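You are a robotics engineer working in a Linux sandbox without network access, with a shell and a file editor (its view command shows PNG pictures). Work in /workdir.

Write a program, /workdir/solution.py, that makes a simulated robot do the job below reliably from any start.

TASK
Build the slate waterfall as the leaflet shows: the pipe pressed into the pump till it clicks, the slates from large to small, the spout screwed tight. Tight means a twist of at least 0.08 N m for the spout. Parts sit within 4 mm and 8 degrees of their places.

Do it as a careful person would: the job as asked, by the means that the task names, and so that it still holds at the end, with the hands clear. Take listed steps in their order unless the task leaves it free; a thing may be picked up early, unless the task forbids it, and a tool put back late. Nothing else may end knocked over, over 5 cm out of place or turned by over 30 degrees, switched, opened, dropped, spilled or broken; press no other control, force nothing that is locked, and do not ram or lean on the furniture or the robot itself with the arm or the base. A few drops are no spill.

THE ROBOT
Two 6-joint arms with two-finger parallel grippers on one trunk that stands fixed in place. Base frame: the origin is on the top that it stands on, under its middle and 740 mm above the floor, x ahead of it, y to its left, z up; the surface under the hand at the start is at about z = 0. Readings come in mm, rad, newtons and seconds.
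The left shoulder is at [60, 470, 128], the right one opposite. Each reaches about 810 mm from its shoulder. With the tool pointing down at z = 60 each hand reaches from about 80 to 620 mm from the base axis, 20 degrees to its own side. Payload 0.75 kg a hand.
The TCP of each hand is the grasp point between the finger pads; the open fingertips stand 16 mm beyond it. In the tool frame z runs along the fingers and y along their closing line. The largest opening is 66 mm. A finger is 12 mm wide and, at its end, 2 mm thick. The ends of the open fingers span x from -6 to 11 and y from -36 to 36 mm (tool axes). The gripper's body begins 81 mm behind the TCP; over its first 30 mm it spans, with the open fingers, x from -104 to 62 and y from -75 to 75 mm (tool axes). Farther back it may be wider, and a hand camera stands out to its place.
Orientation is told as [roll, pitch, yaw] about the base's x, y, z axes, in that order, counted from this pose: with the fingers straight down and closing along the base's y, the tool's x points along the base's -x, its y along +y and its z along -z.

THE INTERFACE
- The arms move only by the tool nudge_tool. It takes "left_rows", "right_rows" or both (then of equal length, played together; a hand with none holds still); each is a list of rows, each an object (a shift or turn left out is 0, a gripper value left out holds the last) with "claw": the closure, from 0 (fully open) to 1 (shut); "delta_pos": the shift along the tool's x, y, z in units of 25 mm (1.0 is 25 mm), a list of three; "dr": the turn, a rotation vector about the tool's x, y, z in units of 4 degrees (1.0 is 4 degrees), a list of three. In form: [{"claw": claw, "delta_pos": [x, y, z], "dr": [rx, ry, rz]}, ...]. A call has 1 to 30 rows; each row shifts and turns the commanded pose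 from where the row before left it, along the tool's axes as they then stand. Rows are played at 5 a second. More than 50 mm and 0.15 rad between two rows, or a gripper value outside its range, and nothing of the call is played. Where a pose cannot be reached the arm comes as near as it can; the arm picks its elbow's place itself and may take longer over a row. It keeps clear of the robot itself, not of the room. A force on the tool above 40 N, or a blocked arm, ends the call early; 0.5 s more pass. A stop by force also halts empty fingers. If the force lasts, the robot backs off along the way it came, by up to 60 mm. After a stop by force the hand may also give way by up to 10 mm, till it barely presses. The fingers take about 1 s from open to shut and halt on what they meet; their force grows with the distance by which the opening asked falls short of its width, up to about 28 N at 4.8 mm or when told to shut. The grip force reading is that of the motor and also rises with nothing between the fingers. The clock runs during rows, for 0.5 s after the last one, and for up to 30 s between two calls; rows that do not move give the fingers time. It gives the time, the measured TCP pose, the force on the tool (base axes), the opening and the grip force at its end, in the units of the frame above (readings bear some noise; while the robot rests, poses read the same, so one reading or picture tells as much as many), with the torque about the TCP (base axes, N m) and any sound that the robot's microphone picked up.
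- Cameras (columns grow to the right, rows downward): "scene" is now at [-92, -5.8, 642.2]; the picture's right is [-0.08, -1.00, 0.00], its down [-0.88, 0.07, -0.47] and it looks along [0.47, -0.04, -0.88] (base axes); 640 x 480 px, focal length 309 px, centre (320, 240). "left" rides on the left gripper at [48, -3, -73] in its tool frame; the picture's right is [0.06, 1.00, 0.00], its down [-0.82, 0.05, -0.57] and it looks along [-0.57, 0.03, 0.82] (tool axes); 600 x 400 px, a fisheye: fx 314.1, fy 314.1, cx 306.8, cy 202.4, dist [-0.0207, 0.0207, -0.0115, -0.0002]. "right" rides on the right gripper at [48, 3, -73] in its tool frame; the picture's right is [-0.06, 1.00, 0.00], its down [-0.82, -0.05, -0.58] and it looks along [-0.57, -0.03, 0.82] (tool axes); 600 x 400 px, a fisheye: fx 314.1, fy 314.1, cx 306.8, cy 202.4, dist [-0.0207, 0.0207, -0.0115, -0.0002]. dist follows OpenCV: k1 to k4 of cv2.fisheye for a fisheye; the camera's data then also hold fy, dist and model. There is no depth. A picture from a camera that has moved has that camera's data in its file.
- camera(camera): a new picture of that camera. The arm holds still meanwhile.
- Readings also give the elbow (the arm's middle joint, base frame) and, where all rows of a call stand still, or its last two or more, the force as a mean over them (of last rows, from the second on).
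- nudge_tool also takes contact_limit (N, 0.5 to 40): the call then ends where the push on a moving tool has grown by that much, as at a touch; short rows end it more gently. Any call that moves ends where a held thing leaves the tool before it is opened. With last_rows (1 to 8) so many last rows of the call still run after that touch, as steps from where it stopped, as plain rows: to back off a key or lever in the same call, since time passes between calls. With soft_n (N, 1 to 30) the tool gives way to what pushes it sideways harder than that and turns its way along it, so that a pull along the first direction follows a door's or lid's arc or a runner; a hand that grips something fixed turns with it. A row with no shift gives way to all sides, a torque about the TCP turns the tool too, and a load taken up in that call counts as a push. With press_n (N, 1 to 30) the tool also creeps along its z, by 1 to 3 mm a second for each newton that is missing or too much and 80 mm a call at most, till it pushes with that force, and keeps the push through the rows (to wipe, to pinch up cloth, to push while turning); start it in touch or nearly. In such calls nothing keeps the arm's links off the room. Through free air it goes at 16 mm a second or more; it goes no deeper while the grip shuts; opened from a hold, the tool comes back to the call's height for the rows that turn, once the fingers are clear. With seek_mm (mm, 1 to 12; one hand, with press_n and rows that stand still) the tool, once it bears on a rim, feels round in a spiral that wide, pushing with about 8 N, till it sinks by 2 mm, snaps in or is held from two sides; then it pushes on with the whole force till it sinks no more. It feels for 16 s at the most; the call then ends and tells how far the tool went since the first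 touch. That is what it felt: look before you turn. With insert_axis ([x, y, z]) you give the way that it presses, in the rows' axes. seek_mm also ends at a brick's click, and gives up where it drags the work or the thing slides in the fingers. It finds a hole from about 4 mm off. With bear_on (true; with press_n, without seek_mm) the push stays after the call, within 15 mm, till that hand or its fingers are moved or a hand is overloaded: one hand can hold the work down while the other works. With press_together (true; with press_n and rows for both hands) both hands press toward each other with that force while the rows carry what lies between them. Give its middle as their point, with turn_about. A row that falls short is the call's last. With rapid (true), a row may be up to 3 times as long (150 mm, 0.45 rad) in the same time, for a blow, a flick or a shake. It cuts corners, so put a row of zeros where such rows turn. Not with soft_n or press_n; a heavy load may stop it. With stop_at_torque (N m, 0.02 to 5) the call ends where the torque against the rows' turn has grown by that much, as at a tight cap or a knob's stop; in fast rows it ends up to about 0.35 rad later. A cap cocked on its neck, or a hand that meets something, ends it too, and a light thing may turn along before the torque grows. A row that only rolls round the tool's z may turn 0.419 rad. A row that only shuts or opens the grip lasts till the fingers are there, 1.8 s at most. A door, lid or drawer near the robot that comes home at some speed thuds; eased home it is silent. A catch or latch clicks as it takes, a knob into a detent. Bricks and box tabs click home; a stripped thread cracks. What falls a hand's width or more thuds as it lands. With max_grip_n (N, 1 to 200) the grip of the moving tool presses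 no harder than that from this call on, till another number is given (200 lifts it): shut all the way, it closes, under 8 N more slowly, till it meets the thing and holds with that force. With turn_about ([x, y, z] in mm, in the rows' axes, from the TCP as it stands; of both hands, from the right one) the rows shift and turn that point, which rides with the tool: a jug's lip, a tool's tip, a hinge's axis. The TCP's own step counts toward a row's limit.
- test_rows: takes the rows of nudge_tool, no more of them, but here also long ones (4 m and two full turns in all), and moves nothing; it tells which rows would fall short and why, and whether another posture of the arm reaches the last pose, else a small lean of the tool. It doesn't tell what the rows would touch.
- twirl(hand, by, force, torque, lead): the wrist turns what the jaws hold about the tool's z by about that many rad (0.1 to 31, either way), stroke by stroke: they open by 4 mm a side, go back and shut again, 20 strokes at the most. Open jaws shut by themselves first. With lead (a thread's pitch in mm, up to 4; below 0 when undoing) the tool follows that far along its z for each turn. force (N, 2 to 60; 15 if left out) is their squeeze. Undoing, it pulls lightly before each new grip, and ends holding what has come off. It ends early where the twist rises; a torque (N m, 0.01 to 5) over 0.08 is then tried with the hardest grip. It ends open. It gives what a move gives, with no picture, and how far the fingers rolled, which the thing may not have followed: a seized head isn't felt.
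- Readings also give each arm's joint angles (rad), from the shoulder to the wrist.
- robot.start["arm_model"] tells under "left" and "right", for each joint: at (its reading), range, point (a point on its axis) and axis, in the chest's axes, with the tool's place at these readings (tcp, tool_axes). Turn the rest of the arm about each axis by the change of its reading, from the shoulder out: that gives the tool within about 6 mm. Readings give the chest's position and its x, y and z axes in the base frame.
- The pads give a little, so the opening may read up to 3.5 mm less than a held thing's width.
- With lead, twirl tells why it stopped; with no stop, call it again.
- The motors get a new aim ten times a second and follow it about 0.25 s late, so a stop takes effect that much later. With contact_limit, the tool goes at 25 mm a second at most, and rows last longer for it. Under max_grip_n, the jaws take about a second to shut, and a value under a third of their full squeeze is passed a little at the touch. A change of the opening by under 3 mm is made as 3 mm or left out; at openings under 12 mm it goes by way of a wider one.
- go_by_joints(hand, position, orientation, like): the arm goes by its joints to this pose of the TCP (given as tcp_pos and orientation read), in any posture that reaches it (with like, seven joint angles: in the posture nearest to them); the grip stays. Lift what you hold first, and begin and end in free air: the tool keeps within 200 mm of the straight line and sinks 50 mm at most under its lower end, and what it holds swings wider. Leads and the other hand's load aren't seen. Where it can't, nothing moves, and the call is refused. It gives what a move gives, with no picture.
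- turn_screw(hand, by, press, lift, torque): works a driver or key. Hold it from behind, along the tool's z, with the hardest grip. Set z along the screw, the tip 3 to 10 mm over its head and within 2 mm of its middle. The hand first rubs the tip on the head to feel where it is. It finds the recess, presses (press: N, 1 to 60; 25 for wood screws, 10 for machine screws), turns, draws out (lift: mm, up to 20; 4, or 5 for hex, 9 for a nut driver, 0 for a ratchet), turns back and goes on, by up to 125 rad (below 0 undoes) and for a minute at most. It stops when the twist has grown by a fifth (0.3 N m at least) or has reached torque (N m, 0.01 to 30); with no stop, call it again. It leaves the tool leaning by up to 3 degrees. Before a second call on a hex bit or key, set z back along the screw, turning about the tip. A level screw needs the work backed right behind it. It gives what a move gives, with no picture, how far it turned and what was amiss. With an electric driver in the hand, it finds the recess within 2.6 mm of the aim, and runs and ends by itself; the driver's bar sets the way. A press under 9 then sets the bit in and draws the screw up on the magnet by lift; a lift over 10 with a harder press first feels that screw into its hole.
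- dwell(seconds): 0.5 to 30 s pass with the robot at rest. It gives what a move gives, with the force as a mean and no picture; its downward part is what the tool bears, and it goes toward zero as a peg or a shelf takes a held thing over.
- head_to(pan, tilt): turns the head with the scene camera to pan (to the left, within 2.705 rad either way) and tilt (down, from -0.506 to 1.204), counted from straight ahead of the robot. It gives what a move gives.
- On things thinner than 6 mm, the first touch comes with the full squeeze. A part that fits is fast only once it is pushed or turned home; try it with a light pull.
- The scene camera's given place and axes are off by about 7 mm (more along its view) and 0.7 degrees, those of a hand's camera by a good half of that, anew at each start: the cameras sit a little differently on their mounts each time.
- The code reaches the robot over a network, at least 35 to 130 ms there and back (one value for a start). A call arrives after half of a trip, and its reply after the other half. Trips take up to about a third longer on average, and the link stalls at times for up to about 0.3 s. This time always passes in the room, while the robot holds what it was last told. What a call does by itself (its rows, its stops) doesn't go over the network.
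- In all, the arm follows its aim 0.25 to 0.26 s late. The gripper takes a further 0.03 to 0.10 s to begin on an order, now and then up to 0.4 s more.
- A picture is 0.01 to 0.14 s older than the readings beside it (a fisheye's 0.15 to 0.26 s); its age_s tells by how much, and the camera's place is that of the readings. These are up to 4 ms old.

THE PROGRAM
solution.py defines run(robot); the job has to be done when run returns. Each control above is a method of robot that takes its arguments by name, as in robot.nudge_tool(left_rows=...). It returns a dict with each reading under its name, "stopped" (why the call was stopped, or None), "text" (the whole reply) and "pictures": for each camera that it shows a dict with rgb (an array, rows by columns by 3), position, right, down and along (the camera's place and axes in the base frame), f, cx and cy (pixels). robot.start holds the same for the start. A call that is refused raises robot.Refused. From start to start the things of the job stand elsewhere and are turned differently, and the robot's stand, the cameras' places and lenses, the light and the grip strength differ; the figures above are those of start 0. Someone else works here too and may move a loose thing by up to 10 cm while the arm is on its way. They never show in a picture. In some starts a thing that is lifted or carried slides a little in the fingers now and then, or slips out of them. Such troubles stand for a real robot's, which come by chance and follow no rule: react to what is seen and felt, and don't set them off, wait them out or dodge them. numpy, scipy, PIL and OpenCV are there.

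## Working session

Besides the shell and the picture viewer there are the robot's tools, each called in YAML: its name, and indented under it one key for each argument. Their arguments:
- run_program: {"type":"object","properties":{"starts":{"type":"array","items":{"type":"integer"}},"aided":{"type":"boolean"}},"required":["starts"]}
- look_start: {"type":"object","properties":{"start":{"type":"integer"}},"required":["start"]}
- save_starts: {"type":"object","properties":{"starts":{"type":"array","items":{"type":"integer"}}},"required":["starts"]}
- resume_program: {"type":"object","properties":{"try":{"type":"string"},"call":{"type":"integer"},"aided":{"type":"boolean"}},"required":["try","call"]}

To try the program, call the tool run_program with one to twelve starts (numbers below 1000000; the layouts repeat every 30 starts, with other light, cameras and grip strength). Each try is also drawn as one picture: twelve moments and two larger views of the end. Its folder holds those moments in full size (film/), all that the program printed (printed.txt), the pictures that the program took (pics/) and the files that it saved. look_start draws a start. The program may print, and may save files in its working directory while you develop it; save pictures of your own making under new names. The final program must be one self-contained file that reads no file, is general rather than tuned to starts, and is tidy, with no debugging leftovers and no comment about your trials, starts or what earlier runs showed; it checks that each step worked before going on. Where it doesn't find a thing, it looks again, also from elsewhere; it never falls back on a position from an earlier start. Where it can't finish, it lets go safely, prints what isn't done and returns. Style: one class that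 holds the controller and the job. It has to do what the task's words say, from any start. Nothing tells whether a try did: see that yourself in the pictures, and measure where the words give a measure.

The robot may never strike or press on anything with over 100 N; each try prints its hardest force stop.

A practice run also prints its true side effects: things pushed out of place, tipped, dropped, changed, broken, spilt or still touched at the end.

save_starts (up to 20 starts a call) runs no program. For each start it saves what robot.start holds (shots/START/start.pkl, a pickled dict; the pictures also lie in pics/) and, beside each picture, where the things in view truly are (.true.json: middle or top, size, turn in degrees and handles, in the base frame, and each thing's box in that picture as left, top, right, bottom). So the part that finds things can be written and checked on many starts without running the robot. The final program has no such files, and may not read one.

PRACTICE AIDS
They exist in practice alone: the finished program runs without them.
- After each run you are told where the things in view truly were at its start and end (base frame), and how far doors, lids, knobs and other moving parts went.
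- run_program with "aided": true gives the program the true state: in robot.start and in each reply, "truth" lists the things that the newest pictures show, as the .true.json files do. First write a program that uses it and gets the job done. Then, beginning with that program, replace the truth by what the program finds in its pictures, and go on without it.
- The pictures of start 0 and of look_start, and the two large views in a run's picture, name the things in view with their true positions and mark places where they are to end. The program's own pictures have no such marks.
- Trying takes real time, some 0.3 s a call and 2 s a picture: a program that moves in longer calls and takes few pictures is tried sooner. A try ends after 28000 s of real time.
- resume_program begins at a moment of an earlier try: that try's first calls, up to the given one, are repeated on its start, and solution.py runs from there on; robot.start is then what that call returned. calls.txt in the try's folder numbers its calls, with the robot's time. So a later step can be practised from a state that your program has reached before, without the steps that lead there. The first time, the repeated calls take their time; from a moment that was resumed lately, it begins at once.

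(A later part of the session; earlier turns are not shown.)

run_program:
  starts: [96,97,98,99,107,118]
  aided: true

```text
start 96: the program ran to its end; ended at 245 s after 148 calls; force stops 0; side effects: none; picture: runs/049_start96/film.png
truly, at the start (base frame, mm): waterfall basin middle [335.0, 201.0, 28.0], turned -73.0 degrees; cordless pump middle [190.0, 378.0, 17.0], turned -64.0 degrees; filter jacket middle [87.0, 600.0, 13.0], turned -141.0 degrees; basin deck middle [417.0, 512.0, 11.0], turned 85.0 degrees; largest slate middle [105.0, 161.0, 5.0], turned -65.0 degrees; spacer middle [344.0, -140.0, 7.0], turned -102.0 degrees; large slate middle [100.0, 14.0, 5.0], turned 93.0 degrees; spacer middle [472.0, 114.0, 7.0], turned 3.0 degrees; middle slate middle [429.0, -35.0, 5.0], turned -144.0 degrees; spacer middle [478.0, -145.0, 7.0], turned -100.0 degrees; small slate middle [551.0, -65.0, 5.0], turned -38.0 degrees; spacer middle [419.0, -204.0, 7.0], turned -157.0 degrees; smallest slate middle [383.0, -304.0, 5.0], turned 95.0 degrees; plant cup middle [544.0, -215.0, 33.0], turned 129.0 degrees; plant cup middle [343.0, -68.0, 33.0], turned -87.0 degrees; riser pipe middle [279.0, 533.0, 84.0], turned -126.0 degrees
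truly, at the end (base frame, mm): waterfall basin middle [335.0, 201.0, 28.0], turned -73.0 degrees; cordless pump middle [335.0, 200.0, 23.0], turned 107.0 degrees; filter jacket middle [87.0, 600.0, 13.0], turned -141.0 degrees; basin deck middle [417.0, 512.0, 11.0], turned 85.0 degrees; largest slate middle [105.0, 161.0, 5.0], turned -65.0 degrees; spacer middle [344.0, -140.0, 7.0], turned -102.0 degrees; large slate middle [100.0, 14.0, 5.0], turned 93.0 degrees; spacer middle [472.0, 114.0, 7.0], turned 3.0 degrees; middle slate middle [429.0, -35.0, 5.0], turned -144.0 degrees; spacer middle [478.0, -145.0, 7.0], turned -100.0 degrees; small slate middle [551.0, -65.0, 5.0], turned -38.0 degrees; spacer middle [419.0, -204.0, 7.0], turned -157.0 degrees; smallest slate middle [383.0, -304.0, 5.0], turned 95.0 degrees; plant cup middle [544.0, -215.0, 33.0], turned 129.0 degrees; plant cup middle [343.0, -68.0, 33.0], turned -87.0 degrees; riser pipe middle [279.0, 533.0, 84.0], turned -126.0 degrees
SystemError('too many recoveries')
rec 9 END t=245 cpu=23 pics=29

start 97: the program ran to its end; ended at 874 s after 526 calls; force stops 0; side effects: none; picture: runs/049_start97/film.png
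truly, at the start (base frame, mm): waterfall basin middle [217.0, 177.0, 28.0], turned 157.0 degrees; cordless pump middle [190.0, 352.0, 17.0], turned 34.0 degrees; filter jacket middle [115.0, 629.0, 13.0], turned 165.0 degrees; basin deck middle [385.0, 487.0, 11.0], turned -97.0 degrees; largest slate middle [445.0, -78.0, 5.0], turned 65.0 degrees; spacer middle [557.0, -51.0, 7.0], turned -167.0 degrees; large slate middle [415.0, 220.0, 5.0], turned 120.0 degrees; spacer middle [515.0, -206.0, 7.0], turned 134.0 degrees; middle slate middle [163.0, -271.0, 5.0], turned -135.0 degrees; spacer middle [404.0, 106.0, 7.0], turned -127.0 degrees; small slate middle [629.0, -117.0, 5.0], turned 20.0 degrees; spacer middle [653.0, -40.0, 7.0], turned 140.0 degrees; smallest slate middle [292.0, -163.0, 5.0], turned 9.0 degrees; plant cup middle [292.0, -231.0, 33.0], turned 88.0 degrees; plant cup middle [461.0, 54.0, 33.0], turned 174.0 degrees; riser pipe middle [204.0, 520.0, 84.0], turned -69.0 degrees
truly, at the end (base frame, mm): waterfall basin middle [217.0, 177.0, 28.0], turned 157.0 degrees; basin deck middle [217.0, 177.0, 57.0], turned -23.0 degrees; largest slate middle [445.0, -78.0, 5.0], turned 65.0 degrees; spacer middle [557.0, -51.0, 7.0], turned -167.0 degrees; large slate middle [415.0, 220.0, 5.0], turned 120.0 degrees; spacer middle [515.0, -206.0, 7.0], turned 134.0 degrees; middle slate middle [163.0, -271.0, 5.0], turned -135.0 degrees; spacer middle [404.0, 106.0, 7.0], turned -127.0 degrees; small slate middle [629.0, -117.0, 5.0], turned 20.0 degrees; spacer middle [653.0, -40.0, 7.0], turned 140.0 degrees; smallest slate middle [292.0, -163.0, 5.0], turned 9.0 degrees; plant cup middle [292.0, -231.0, 33.0], turned 88.0 degrees; plant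 cup middle [461.0, 54.0, 33.0], turned 174.0 degrees; riser pipe middle [218.0, 177.0, 105.0], turned 44.0 degrees; spout middle [189.0, -52.0, 15.0], turned -166.0 degrees; wiper head middle [55.0, 835.0, 23.0], turned -90.0 degrees
the right hand's views of the basin don't agree; not done: cup, cup, largest slate, spacer, large slate, spacer, middle slate, spacer, small slate, spacer, smallest slate, spout
rec 8 END t=874 cpu=53 pics=105

start 98: the program ran to its end; ended at 2280 s after 1672 calls; force stops 0; side effects: none; picture: runs/049_start98/film.png
truly, at the start (base frame, mm): waterfall basin middle [324.0, -34.0, 28.0], turned -87.0 degrees; cordless pump middle [147.0, 123.0, 17.0], turned -41.0 degrees; filter jacket middle [460.0, 36.0, 13.0], turned -72.0 degrees; basin deck middle [345.0, 265.0, 11.0], turned -116.0 degrees; largest slate middle [248.0, -247.0, 5.0], turned -84.0 degrees; spacer middle [490.0, -537.0, 7.0], turned -50.0 degrees; large slate middle [27.0, -227.0, 5.0], turned 13.0 degrees; spacer middle [200.0, -90.0, 7.0], turned 16.0 degrees; middle slate middle [377.0, -300.0, 5.0], turned -103.0 degrees; spacer middle [537.0, -278.0, 7.0], turned 86.0 degrees; small slate middle [371.0, -468.0, 5.0], turned -96.0 degrees; spacer middle [336.0, -179.0, 7.0], turned -95.0 degrees; smallest slate middle [118.0, -327.0, 5.0], turned 47.0 degrees; plant cup middle [481.0, -417.0, 33.0], turned -144.0 degrees; plant cup middle [411.0, -212.0, 33.0], turned 83.0 degrees; riser pipe middle [177.0, 257.0, 84.0], turned -119.0 degrees
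truly, at the end (base frame, mm): waterfall basin middle [325.0, -33.0, 28.0], turned -87.0 degrees; basin deck middle [325.0, -33.0, 57.0], turned -87.0 degrees; largest slate middle [325.0, -33.0, 72.0], turned -87.0 degrees; spacer middle [325.0, -33.0, 156.0], turned 30.0 degrees; large slate middle [325.0, -33.0, 96.0], turned -27.0 degrees; middle slate middle [325.0, -33.0, 120.0], turned -148.0 degrees; small slate middle [325.0, -33.0, 144.0], turned -67.0 degrees; spacer middle [325.0, -33.0, 108.0], turned -123.0 degrees; smallest slate middle [325.0, -33.0, 168.0], turned -180.0 degrees; plant cup middle [276.0, 43.0, 56.0], turned -108.0 degrees; plant cup middle [375.0, -108.0, 56.0], turned 160.0 degrees; riser pipe middle [325.0, -33.0, 105.0], turned 44.0 degrees; spout middle [325.0, -33.0, 189.0], turned 175.0 degrees; wiper head middle [55.0, 635.0, 23.0], turned -90.0 degrees; rake head middle [105.0, 695.0, 22.0], turned -90.0 degrees; brush head middle [5.0, 695.0, 20.0], turned -90.0 degrees
The waterfall is built.
rec 3 END t=2280 cpu=54 pics=189

start 99: the program ran to its end; ended at 543 s after 304 calls; force stops 1, the hardest at 47 N; side effects: none; picture: runs/049_start99/film.png
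truly, at the start (base frame, mm): waterfall basin middle [299.0, 54.0, 28.0], turned -26.0 degrees; cordless pump middle [314.0, 298.0, 17.0], turned 110.0 degrees; filter jacket middle [190.0, 352.0, 13.0], turned -4.0 degrees; basin deck middle [391.0, 436.0, 11.0], turned -170.0 degrees; largest slate middle [301.0, -198.0, 5.0], turned 10.0 degrees; spacer middle [229.0, -118.0, 7.0], turned 6.0 degrees; large slate middle [422.0, -372.0, 5.0], turned -1.0 degrees; spacer middle [375.0, -124.0, 7.0], turned -144.0 degrees; middle slate middle [104.0, -268.0, 5.0], turned -70.0 degrees; spacer middle [219.0, -333.0, 7.0], turned 147.0 degrees; small slate middle [608.0, -290.0, 5.0], turned -106.0 degrees; spacer middle [290.0, -296.0, 7.0], turned 84.0 degrees; smallest slate middle [119.0, 73.0, 5.0], turned -81.0 degrees; plant cup middle [128.0, -46.0, 33.0], turned 96.0 degrees; plant cup middle [478.0, -293.0, 33.0], turned -46.0 degrees; riser pipe middle [220.0, 421.0, 84.0], turned -101.0 degrees
truly, at the end (base frame, mm): waterfall basin middle [299.0, 54.0, 28.0], turned -26.0 degrees; cordless pump middle [300.0, 53.0, 23.0], turned 154.0 degrees; filter jacket middle [190.0, 352.0, 13.0], turned -4.0 degrees; basin deck middle [391.0, 436.0, 11.0], turned -170.0 degrees; largest slate middle [301.0, -198.0, 5.0], turned 10.0 degrees; spacer middle [229.0, -118.0, 7.0], turned 6.0 degrees; large slate middle [422.0, -372.0, 5.0], turned -1.0 degrees; spacer middle [375.0, -124.0, 7.0], turned -144.0 degrees; middle slate middle [104.0, -268.0, 5.0], turned -70.0 degrees; spacer middle [219.0, -333.0, 7.0], turned 147.0 degrees; small slate middle [608.0, -290.0, 5.0], turned -106.0 degrees; spacer middle [290.0, -296.0, 7.0], turned 84.0 degrees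; smallest slate middle [119.0, 73.0, 5.0], turned -81.0 degrees; plant cup middle [128.0, -46.0, 33.0], turned 96.0 degrees; plant cup middle [478.0, -293.0, 33.0], turned -46.0 degrees; riser pipe middle [220.0, 421.0, 84.0], turned -101.0 degrees
SystemError('too many recoveries')
rec 9 END t=543 cpu=42 pics=46

start 107: the program ran to its end; ended at 463 s after 251 calls; force stops 0; side effects: none; picture: runs/049_start107/film.png
truly, at the start (base frame, mm): waterfall basin middle [320.0, 157.0, 28.0], turned -91.0 degrees; cordless pump middle [304.0, 671.0, 17.0], turned -124.0 degrees; filter jacket middle [259.0, 380.0, 13.0], turned 75.0 degrees; basin deck middle [417.0, 416.0, 11.0], turned -90.0 degrees; largest slate middle [183.0, 101.0, 5.0], turned 94.0 degrees; spacer middle [473.0, 193.0, 7.0], turned -118.0 degrees; large slate middle [362.0, -16.0, 5.0], turned -16.0 degrees; spacer middle [134.0, 5.0, 7.0], turned 26.0 degrees; middle slate middle [148.0, -130.0, 5.0], turned 12.0 degrees; spacer middle [430.0, -145.0, 7.0], turned -49.0 degrees; small slate middle [153.0, -308.0, 5.0], turned -132.0 degrees; spacer middle [288.0, -104.0, 7.0], turned 33.0 degrees; smallest slate middle [239.0, -27.0, 5.0], turned 12.0 degrees; plant cup middle [487.0, -223.0, 33.0], turned -69.0 degrees; plant cup middle [382.0, -288.0, 33.0], turned 66.0 degrees; riser pipe middle [250.0, 562.0, 84.0], turned -97.0 degrees
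truly, at the end (base frame, mm): waterfall basin middle [320.0, 157.0, 28.0], turned -91.0 degrees; cordless pump middle [304.0, 671.0, 17.0], turned -124.0 degrees; filter jacket middle [259.0, 380.0, 13.0], turned 75.0 degrees; basin deck middle [417.0, 416.0, 11.0], turned -90.0 degrees; largest slate middle [183.0, 101.0, 5.0], turned 94.0 degrees; spacer middle [473.0, 193.0, 7.0], turned -118.0 degrees; large slate middle [362.0, -16.0, 5.0], turned -16.0 degrees; spacer middle [134.0, 5.0, 7.0], turned 26.0 degrees; middle slate middle [148.0, -130.0, 5.0], turned 12.0 degrees; spacer middle [430.0, -145.0, 7.0], turned -49.0 degrees; small slate middle [153.0, -308.0, 5.0], turned -132.0 degrees; spacer middle [288.0, -104.0, 7.0], turned 33.0 degrees; smallest slate middle [239.0, -27.0, 5.0], turned 12.0 degrees; plant cup middle [487.0, -223.0, 33.0], turned -69.0 degrees; plant cup middle [382.0, -288.0, 33.0], turned 66.0 degrees; riser pipe middle [250.0, 562.0, 84.0], turned -97.0 degrees
the right hand's views of the basin don't agree; not done: pump, jacket, pipe, deck, cup, cup, largest slate, spacer, large slate, spacer, middle slate, spacer, small slate, spacer, smallest slate, spout
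rec 7 END t=463 cpu=52 pics=69

start 118: the program ran to its end; ended at 1894 s after 1346 calls; force stops 0; side effects: none; picture: runs/049_start118/film.png
truly, at the start (base frame, mm): waterfall basin middle [256.0, 133.0, 28.0], turned -174.0 degrees; cordless pump middle [249.0, 334.0, 17.0], turned -160.0 degrees; filter jacket middle [149.0, 318.0, 13.0], turned -161.0 degrees; basin deck middle [389.0, 430.0, 11.0], turned -102.0 degrees; largest slate middle [135.0, -5.0, 5.0], turned 178.0 degrees; spacer middle [564.0, -40.0, 7.0], turned 39.0 degrees; large slate middle [157.0, -266.0, 5.0], turned 24.0 degrees; spacer middle [253.0, -55.0, 7.0], turned 171.0 degrees; middle slate middle [447.0, 171.0, 5.0], turned -90.0 degrees; spacer middle [421.0, 50.0, 7.0], turned -88.0 degrees; small slate middle [587.0, -181.0, 5.0], turned 118.0 degrees; spacer middle [321.0, -282.0, 7.0], turned -127.0 degrees; smallest slate middle [85.0, -104.0, 5.0], turned -179.0 degrees; plant cup middle [476.0, -28.0, 33.0], turned 17.0 degrees; plant cup middle [400.0, -53.0, 33.0], turned 9.0 degrees; riser pipe middle [243.0, 589.0, 84.0], turned -71.0 degrees
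truly, at the end (base frame, mm): waterfall basin middle [256.0, 133.0, 28.0], turned -174.0 degrees; basin deck middle [256.0, 133.0, 57.0], turned -174.0 degrees; largest slate middle [256.0, 133.0, 72.0], turned 6.0 degrees; large slate middle [257.0, 133.0, 96.0], turned -114.0 degrees; middle slate middle [256.0, 134.0, 120.0], turned -55.0 degrees; small slate middle [256.0, 134.0, 144.0], turned -155.0 degrees; smallest slate middle [257.0, 134.0, 168.0], turned 95.0 degrees; plant cup middle [184.0, 79.0, 56.0], turned -5.0 degrees; plant cup middle [329.0, 186.0, 56.0], turned -29.0 degrees; spout middle [256.0, 134.0, 189.0], turned 37.0 degrees; pipe holder middle [243.0, 589.0, 15.0], turned -71.0 degrees; wiper head middle [55.0, 835.0, 23.0], turned -90.0 degrees; garden base middle [305.0, -680.0, 12.0], turned -90.0 degrees; cottage middle [250.0, -485.0, 26.0], turned -90.0 degrees; rake head middle [105.0, 895.0, 22.0], turned -90.0 degrees; brush head middle [5.0, 895.0, 20.0], turned -90.0 degrees
The waterfall is built.
rec 1 END t=1894 cpu=47 pics=158
```

```bash
cd /workdir; W=210 ./st 049_start96 049_start97 049_start98 049_start99 049_start107 049_start118 | cut -c1-260
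```

```text
## 049_start96 SystemError('too many recoveries') rec 9 END t=245 cpu=23 pics=29 
 200 confirm -> False left jacket (444.0 141.4 0.0 y17.4 t0.0) 0.49 #60
 222 REPLY  None ["left hand out of reach, approached as far as the arm can: row 4 (row 4: the arm would meet the robot's body; short by 7.0 mm and 0.0 rad)"]
 222 REFUSED go_by_joints it found no way there; nothing moved
 222 TROUBLE in pick the robot refused go_by_joints: it found no way there; nothing moved
 237 REPLY  None ["left hand out of reach, approached as far as the arm can: row 3 (row 3: the arm would meet the robot's body; short by 6.0 mm and 0.0 rad)"]
 237 REFUSED go_by_joints it found no way there; nothing moved
 237 TROUBLE in pick the robot refused go_by_joints: it found no way there; nothing moved
 238 REFUSED go_by_joints it found no way there; nothing moved
 238 TROUBLE in recover the robot refused go_by_joints: it found no way there; nothing moved
 240 REFUSED go_by_joints it found no way there; nothing moved
 240 TROUBLE in recover the robot refused go_by_joints: it found no way there; nothing moved
 240 REFUSED go_by_joints it found no way there; nothing moved
 240 TROUBLE in recover the robot refused go_by_joints: it found no way there; nothing moved
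 242 REFUSED go_by_joints it found no way there; nothing moved
 242 TROUBLE in recover the robot refused go_by_joints: it found no way there; nothing moved
 243 REFUSED go_by_joints it found no way there; nothing moved
 243 TROUBLE in recover the robot refused go_by_joints: it found no way there; nothing moved
 244 REFUSED go_by_joints it found no way there; nothing moved
 244 TROUBLE in recover the robot refused go_by_joints: it found no way there; nothing moved
 245 REFUSED go_by_joints it found no way there; nothing moved
 245 TROUBLE in recover the robot refused go_by_joints: it found no way there; nothing moved
pump:102 jacket:173 jacket:226 
## 049_start97 the right hand's views of the basin don't agree; not done: cup, cup, largest slate, spacer, large slate, spacer, middle slate, spacer, small slate, spacer, smallest slate, spout rec 8 END t=874 cpu=53
 292 TROUBLE in pick the pipe isn't where it was
 393 REPLY  None ['heard: snap']
 491 ease_in -> True(221.6 179.8 45.5 y157.3 t0.2)
 551 TROUBLE in confirm the right hand's views of the basin don't agree
 603 TROUBLE in confirm the right hand's views of the basin don't agree
 654 TROUBLE in confirm the right hand's views of the basin don't agree
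 707 TROUBLE in confirm the right hand's views of the basin don't agree
 758 TROUBLE in confirm the right hand's views of the basin don't agree
 810 TROUBLE in confirm the right hand's views of the basin don't agree
 862 TROUBLE in confirm the right hand's views of the basin don't agree
pump:102 jacket:166 pipe:274 pipe:294 deck:408 cup:512 cup:571 cup:623 cup:674 cup:726 cup:778 cup:830 
## 049_start98 The waterfall is built. rec 3 END t=2280 cpu=54 pics=189 
 257 TROUBLE in pick the jacket isn't where it was
 320 put_down (75.0 150.0 0.0 y135.0 t0.0)
 521 REPLY  None ['heard: snap']
 604 ease_in -> True(330.5 -34.3 45.2 y93.6 t0.5)
 764 insert -> False rel (-0.1 0.0 5.3 y0.1 t0.1)
 781 insert -> False rel (0.1 0.1 5.3 y0.3 t0.2)
 798 insert -> False rel (-0.4 -0.3 5.0 y-0.0 t0.1)
 800 TROUBLE in place the cup doesn't go into its place
 801 put_down (75.0 -125.0 0.0 y60.0 t0.0)
 881 insert -> False rel (-0.6 -0.6 5.0 y-0.2 t0.1)
 898 insert -> False rel (-0.2 0.1 5.1 y0.2 t0.0)
1310 confirm -> False left spacer (606.4 541.5 0.0 y0.0 t0.0) 0.63 #327
1313 confirm -> False left spacer (656.5 534.2 0.0 y0.0 t0.0) 0.52 #328
1317 confirm -> False left spacer (505.0 539.6 0.0 y0.0 t0.0) 0.50 #329
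1320 confirm -> False left spacer (469.8 534.9 0.0 y0.0 t0.0) 0.48 #330
1341 confirm -> False left spacer (606.3 541.6 0.0 y0.0 t0.0) 0.62 #331
1345 confirm -> False left spacer (470.0 535.2 0.0 y0.0 t0.0) 0.53 #332
1350 confirm -> False left spacer (566.4 533.8 0.0 y0.0 t0.0) 0.53 #333
1354 confirm -> False left spacer (656.8 534.5 0.0 y0.0 t0.0) 0.52 #334
1357 confirm -> False left spacer (505.1 540.3 0.0 y0.0 t0.0) 0.49 #335
1361 confirm -> False left spacer (530.5 527.7 0.0 y0.0 t0.0) 0.46 #336
1723 review -> FAULT sits off its place
2093 TROUBLE in complete the spout isn't tight
pump:90 jacket:214 jacket:261 pipe:426 deck:535 cup:621 cup:714 cup:819 largest:937 spacer:1010 large:1086 spacer:1160 middle:1232 spacer:1296 small:1502 spacer:1570 smallest:1648 spout:1774 spout:2096 
## 049_start99 SystemError('too many recoveries') rec 9 END t=543 cpu=42 pics=46 
 150 REPLY  stopped in row 25 (right hand): the force on the tool passed its limit at 47 N (the readings are from after the stop) ['stops so far: 1, the hardest at 47 N']
 150 TROUBLE in confirm the right arm was stopped: stopped in row 25 (right hand): the force on the tool passed its limit at 47 N (the readings are from after the stop)
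 155 confirm -> False right pump (588.4 -279.3 0.0 y160.0 t0.0) 0.67 #60
 176 TROUBLE in pick the pump isn't where it was
 183 confirm -> False left pump (318.2 291.9 0.0 y109.9 t0.0) 1.98 #66
 265 REPLY  None ["left hand out of reach, approached as far as the arm can: row 1 (row 1: the arm would meet the robot's body; short by 5.0 mm and 0.0 rad)", 'stops so far: 1, the hardest at 47 N']
 266 REPLY  None ["left hand out of reach, approached as far as the arm can: row 1 (row 1: the arm would meet the robot's body; short by 9.0 mm and 0.0 rad)", 'stops so far: 1, the hardest at 47 N']
 266 REPLY  None ["left hand out of reach, approached as far as the arm can: row 1 (row 1: the arm would meet the robot's body; short by 7.0 mm and 0.0 rad)", 'stops so far: 1, the hardest at 47 N']
 267 REPLY  None ["left hand out of reach, approached as far as the arm can: row 1 (row 1: the arm would meet the robot's body; short by 7.0 mm and 0.0 rad)", 'stops so far: 1, the hardest at 47 N']
 268 REPLY  None ["left hand out of reach, approached as far as the arm can: row 1 (row 1: the arm would meet the robot's body; short by 5.0 mm and 0.0 rad)", 'stops so far: 1, the hardest at 47 N']
 269 REPLY  None ["left hand out of reach, approached as far as the arm can: row 1 (row 1: the arm would meet the robot's body; short by 5.0 mm and 0.0 rad)", 'stops so far: 1, the hardest at 47 N']
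 274 TROUBLE in pick the fingers didn't get the jacket
 310 REPLY  None ["left hand out of reach, approached as far as the arm can: row 1 (row 1: the arm would meet the robot's body; short by 5.0 mm and 0.0 rad)", 'stops so far: 1, the hardest at 47 N']
 311 REPLY  None ["left hand out of reach, approached as far as the arm can: row 1 (row 1: the arm would meet the robot's body; short by 9.0 mm and 0.0 rad)", 'stops so far: 1, the hardest at 47 N']
 311 REPLY  None ["left hand out of reach, approached as far as the arm can: row 1 (row 1: the arm would meet the robot's body; short by 8.0 mm and 0.0 rad)", 'stops so far: 1, the hardest at 47 N']
 312 REPLY  None ["left hand out of reach, approached as far as the arm can: row 1 (row 1: the arm would meet the robot's body; short by 7.0 mm and 0.0 rad)", 'stops so far: 1, the hardest at 47 N']
 313 REPLY  None ["left hand out of reach, approached as far as the arm can: row 1 (row 1: the arm would meet the robot's body; short by 5.0 mm and 0.0 rad)", 'stops so far: 1, the hardest at 47 N']
 314 REPLY  None ["left hand out of reach, approached as far as the arm can: row 1 (row 1: the arm would meet the robot's body; short by 5.0 mm and 0.0 rad)", 'stops so far: 1, the hardest at 47 N']
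 319 TROUBLE in pick the fingers didn't get the jacket
 355 REPLY  None ["left hand out of reach, approached as far as the arm can: row 1 (row 1: the arm would meet the robot's body; short by 10.0 mm and 0.0 rad)", 'stops so far: 1, the hardest at 47 N']
 356 REPLY  None ["left hand out of reach, approached as far as the arm can: row 1 (row 1: the arm would meet the robot's body; short by 8.0 mm and 0.0 rad)", 'stops so far: 1, the hardest at 47 N']
 357 REPLY  None ["left hand out of reach, approached as far as the arm can: row 1 (row 1: the arm would meet the robot's body; short by 6.0 mm and 0.0 rad)", 'stops so far: 1, the hardest at 47 N']
 358 REPLY  None ["left hand out of reach, approached as far as the arm can: row 1 (row 1: the arm would meet the robot's body; short by 6.0 mm and 0.0 rad)", 'stops so far: 1, the hardest at 47 N']
 358 REPLY  None ["left hand out of reach, approached as far as the arm can: row 1 (row 1: the arm would meet the robot's body; short by 6.0 mm and 0.0 rad)", 'stops so far: 1, the hardest at 47 N']
 364 TROUBLE in pick the fingers didn't get the jacket
 399 REPLY  None ["left hand out of reach, approached as far as the arm can: row 1 (row 1: the arm would meet the robot's body; short by 5.0 mm and 0.0 rad)", 'stops so far: 1, the hardest at 47 N']
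 400 REPLY  None ["left hand out of reach, approached as far as the arm can: row 1 (row 1: the arm would meet the robot's body; short by 7.0 mm and 0.0 rad)", 'stops so far: 1, the hardest at 47 N']
 401 REPLY  None ["left hand out of reach, approached as far as the arm can: row 1 (row 1: the arm would meet the robot's body; short by 8.0 mm and 0.0 rad)", 'stops so far: 1, the hardest at 47 N']
 401 REPLY  None ["left hand out of reach, approached as far as the arm can: row 1 (row 1: the arm would meet the robot's body; short by 7.0 mm and 0.0 rad)", 'stops so far: 1, the hardest at 47 N']
 402 REPLY  None ["left hand out of reach, approached as far as the arm can: row 1 (row 1: the arm would meet the robot's body; short by 6.0 mm and 0.0 rad)", 'stops so far: 1, the hardest at 47 N']
 403 REPLY  None ["left hand out of reach, approached as far as the arm can: row 1 (row 1: the arm would meet the robot's body; short by 5.0 mm and 0.0 rad)", 'stops so far: 1, the hardest at 47 N']
 408 TROUBLE in pick the fingers didn't get the jacket
 444 REPLY  None ["left hand out of reach, approached as far as the arm can: row 1 (row 1: the arm would meet the robot's body; short by 5.0 mm and 0.0 rad)", 'stops so far: 1, the hardest at 47 N']
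 445 REPLY  None ["left hand out of reach, approached as far as the arm can: row 1 (row 1: the arm would meet the robot's body; short by 9.0 mm and 0.0 rad)", 'stops so far: 1, the hardest at 47 N']
 446 REPLY  None ["left hand out of reach, approached as far as the arm can: row 1 (row 1: the arm would meet the robot's body; short by 8.0 mm and 0.0 rad)", 'stops so far: 1, the hardest at 47 N']
 446 REPLY  None ["left hand out of reach, approached as far as the arm can: row 1 (row 1: the arm would meet the robot's body; short by 7.0 mm and 0.0 rad)", 'stops so far: 1, the hardest at 47 N']
 447 REPLY  None ["left hand out of reach, approached as far as the arm can: row 1 (row 1: the arm would meet the robot's body; short by 6.0 mm and 0.0 rad)", 'stops so far: 1, the hardest at 47 N']
 448 REPLY  None ["left hand out of reach, approached as far as the arm can: row 1 (row 1: the arm would meet the robot's body; short by 6.0 mm and 0.0 rad)", 'stops so far: 1, the hardest at 47 N']
 454 TROUBLE in pick the fingers didn't get the jacket
 489 REPLY  None ["left hand out of reach, approached as far as the arm can: row 1 (row 1: the arm would meet the robot's body; short by 3.0 mm and 0.0 rad)", 'stops so far: 1, the hardest at 47 N']
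 489 REPLY  None ["left hand out of reach, approached as far as the arm can: row 1 (row 1: the arm would meet the robot's body; short by 10.0 mm and 0.0 rad)", 'stops so far: 1, the hardest at 47 N']
 490 REPLY  None ["left hand out of reach, approached as far as the arm can: row 1 (row 1: the arm would meet the robot's body; short by 7.0 mm and 0.0 rad)", 'stops so far: 1, the hardest at 47 N']
 491 REPLY  None ["left hand out of reach, approached as far as the arm can: row 1 (row 1: the arm would meet the robot's body; short by 8.0 mm and 0.017 rad)", 'stops so far: 1, the hardest at 47 N']
 492 REPLY  None ["left hand out of reach, approached as far as the arm can: row 1 (row 1: the arm would meet the robot's body; short by 7.0 mm and 0.0 rad)", 'stops so far: 1, the hardest at 47 N']
 492 REPLY  None ["left hand out of reach, approached as far as the arm can: row 1 (row 1: the arm would meet the robot's body; short by 4.0 mm and 0.0 rad)", 'stops so far: 1, the hardest at 47 N']
 498 TROUBLE in pick the fingers didn't get the jacket
 534 REPLY  None ["left hand out of reach, approached as far as the arm can: row 1 (row 1: the arm would meet the robot's body; short by 5.0 mm and 0.0 rad)", 'stops so far: 1, the hardest at 47 N']
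 534 REPLY  None ["left hand out of reach, approached as far as the arm can: row 1 (row 1: the arm would meet the robot's body; short by 8.0 mm and 0.0 rad)", 'stops so far: 1, the hardest at 47 N']
 535 REPLY  None ["left hand out of reach, approached as far as the arm can: row 1 (row 1: the arm would meet the robot's body; short by 8.0 mm and 0.0 rad)", 'stops so far: 1, the hardest at 47 N']
 536 REPLY  None ["left hand out of reach, approached as far as the arm can: row 1 (row 1: the arm would meet the robot's body; short by 7.0 mm and 0.0 rad)", 'stops so far: 1, the hardest at 47 N']
 537 REPLY  None ["left hand out of reach, approached as far as the arm can: row 1 (row 1: the arm would meet the robot's body; short by 6.0 mm and 0.0 rad)", 'stops so far: 1, the hardest at 47 N']
 537 REPLY  None ["left hand out of reach, approached as far as the arm can: row 1 (row 1: the arm would meet the robot's body; short by 6.0 mm and 0.0 rad)", 'stops so far: 1, the hardest at 47 N']
 543 TROUBLE in pick the fingers didn't get the jacket
pump:100 pump:151 pump:179 jacket:239 jacket:278 jacket:323 jacket:368 jacket:412 jacket:458 jacket:502 
## 049_start107 the right hand's views of the basin don't agree; not done: pump, jacket, pipe, deck, cup, cup, largest slate, spacer, large slate, spacer, middle slate, spacer, small slate, spacer, smallest slate, sp
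 172 TROUBLE in fetch the right hand's views of the basin don't agree
 229 TROUBLE in confirm the right hand's views of the basin don't agree
 274 TROUBLE in confirm the right hand's views of the basin don't agree
 319 TROUBLE in confirm the right hand's views of the basin don't agree
 364 TROUBLE in confirm the right hand's views of the basin don't agree
 409 TROUBLE in confirm the right hand's views of the basin don't agree
 454 TROUBLE in confirm the right hand's views of the basin don't agree
pump:104 pump:190 pump:247 pump:292 pump:336 pump:382 pump:426 
## 049_start118 The waterfall is built. rec 1 END t=1894 cpu=47 pics=158 
 242 TROUBLE in pick the left arm finds no way to the pipe
 336 REPLY  None ['heard: snap']
 684 put_down (375.0 -75.0 0.0 y90.0 t0.0)
1246 put_down (225.0 -75.0 0.0 y90.0 t0.0)
pump:100 jacket:161 pipe:235 pipe:244 deck:352 cup:438 cup:554 largest:643 spacer:792 large:893 spacer:968 middle:1066 spacer:1131 small:1217 spacer:1360 smallest:1449 spout:1508 
```

```bash
cd /workdir; ls; wc -l src/*.py dev/hook.py; cp -r src src_049; cat build.sh; cat st; cat lg
```

```text
build.sh
dev
lg
mkexp
pics
runs
shots
solution.py
src
src_040
st
start0
view
   236 src/a_math.py
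   211 src/b_edges.py
   143 src/c_parts.py
   110 src/d_find.py
    59 src/e_adjust.py
   100 src/f_space.py
  1059 src/g_job.py
   138 dev/hook.py
  2056 total
#!/bin/bash
cd /workdir; cat src/[a-z]_*.py > solution.py; [ "$1" = final ] || cat dev/hook.py >> solution.py; python3 -c "import solution"
#!/bin/bash
# st run...: short story of each run
for r in "$@"; do echo "## $(ls -d /workdir/runs/$r* | xargs basename) $(tail -2 /workdir/runs/$r*/printed.txt | tr '\n' ' ' | cut -c1-200)"
grep -E "TROUBLE|REPLY|REFUSED|SKIPPED|confirm -> False|insert -> False|ease_in|enter -> False|put_down|FAULT" /workdir/runs/$r*/log.txt | sed 's/; the commanded pose is now the measured one//; s/nudge_tool//' | cut -c1-${W:-170}
grep "install ==" /workdir/runs/$r*/log.txt | awk '{printf "%s:%s ", $4, $1}'; echo; done
#!/bin/bash
# lg run [pattern]
grep -E "${2:-.}" /workdir/runs/$1*/log.txt | cut -c1-${W:-330}
```

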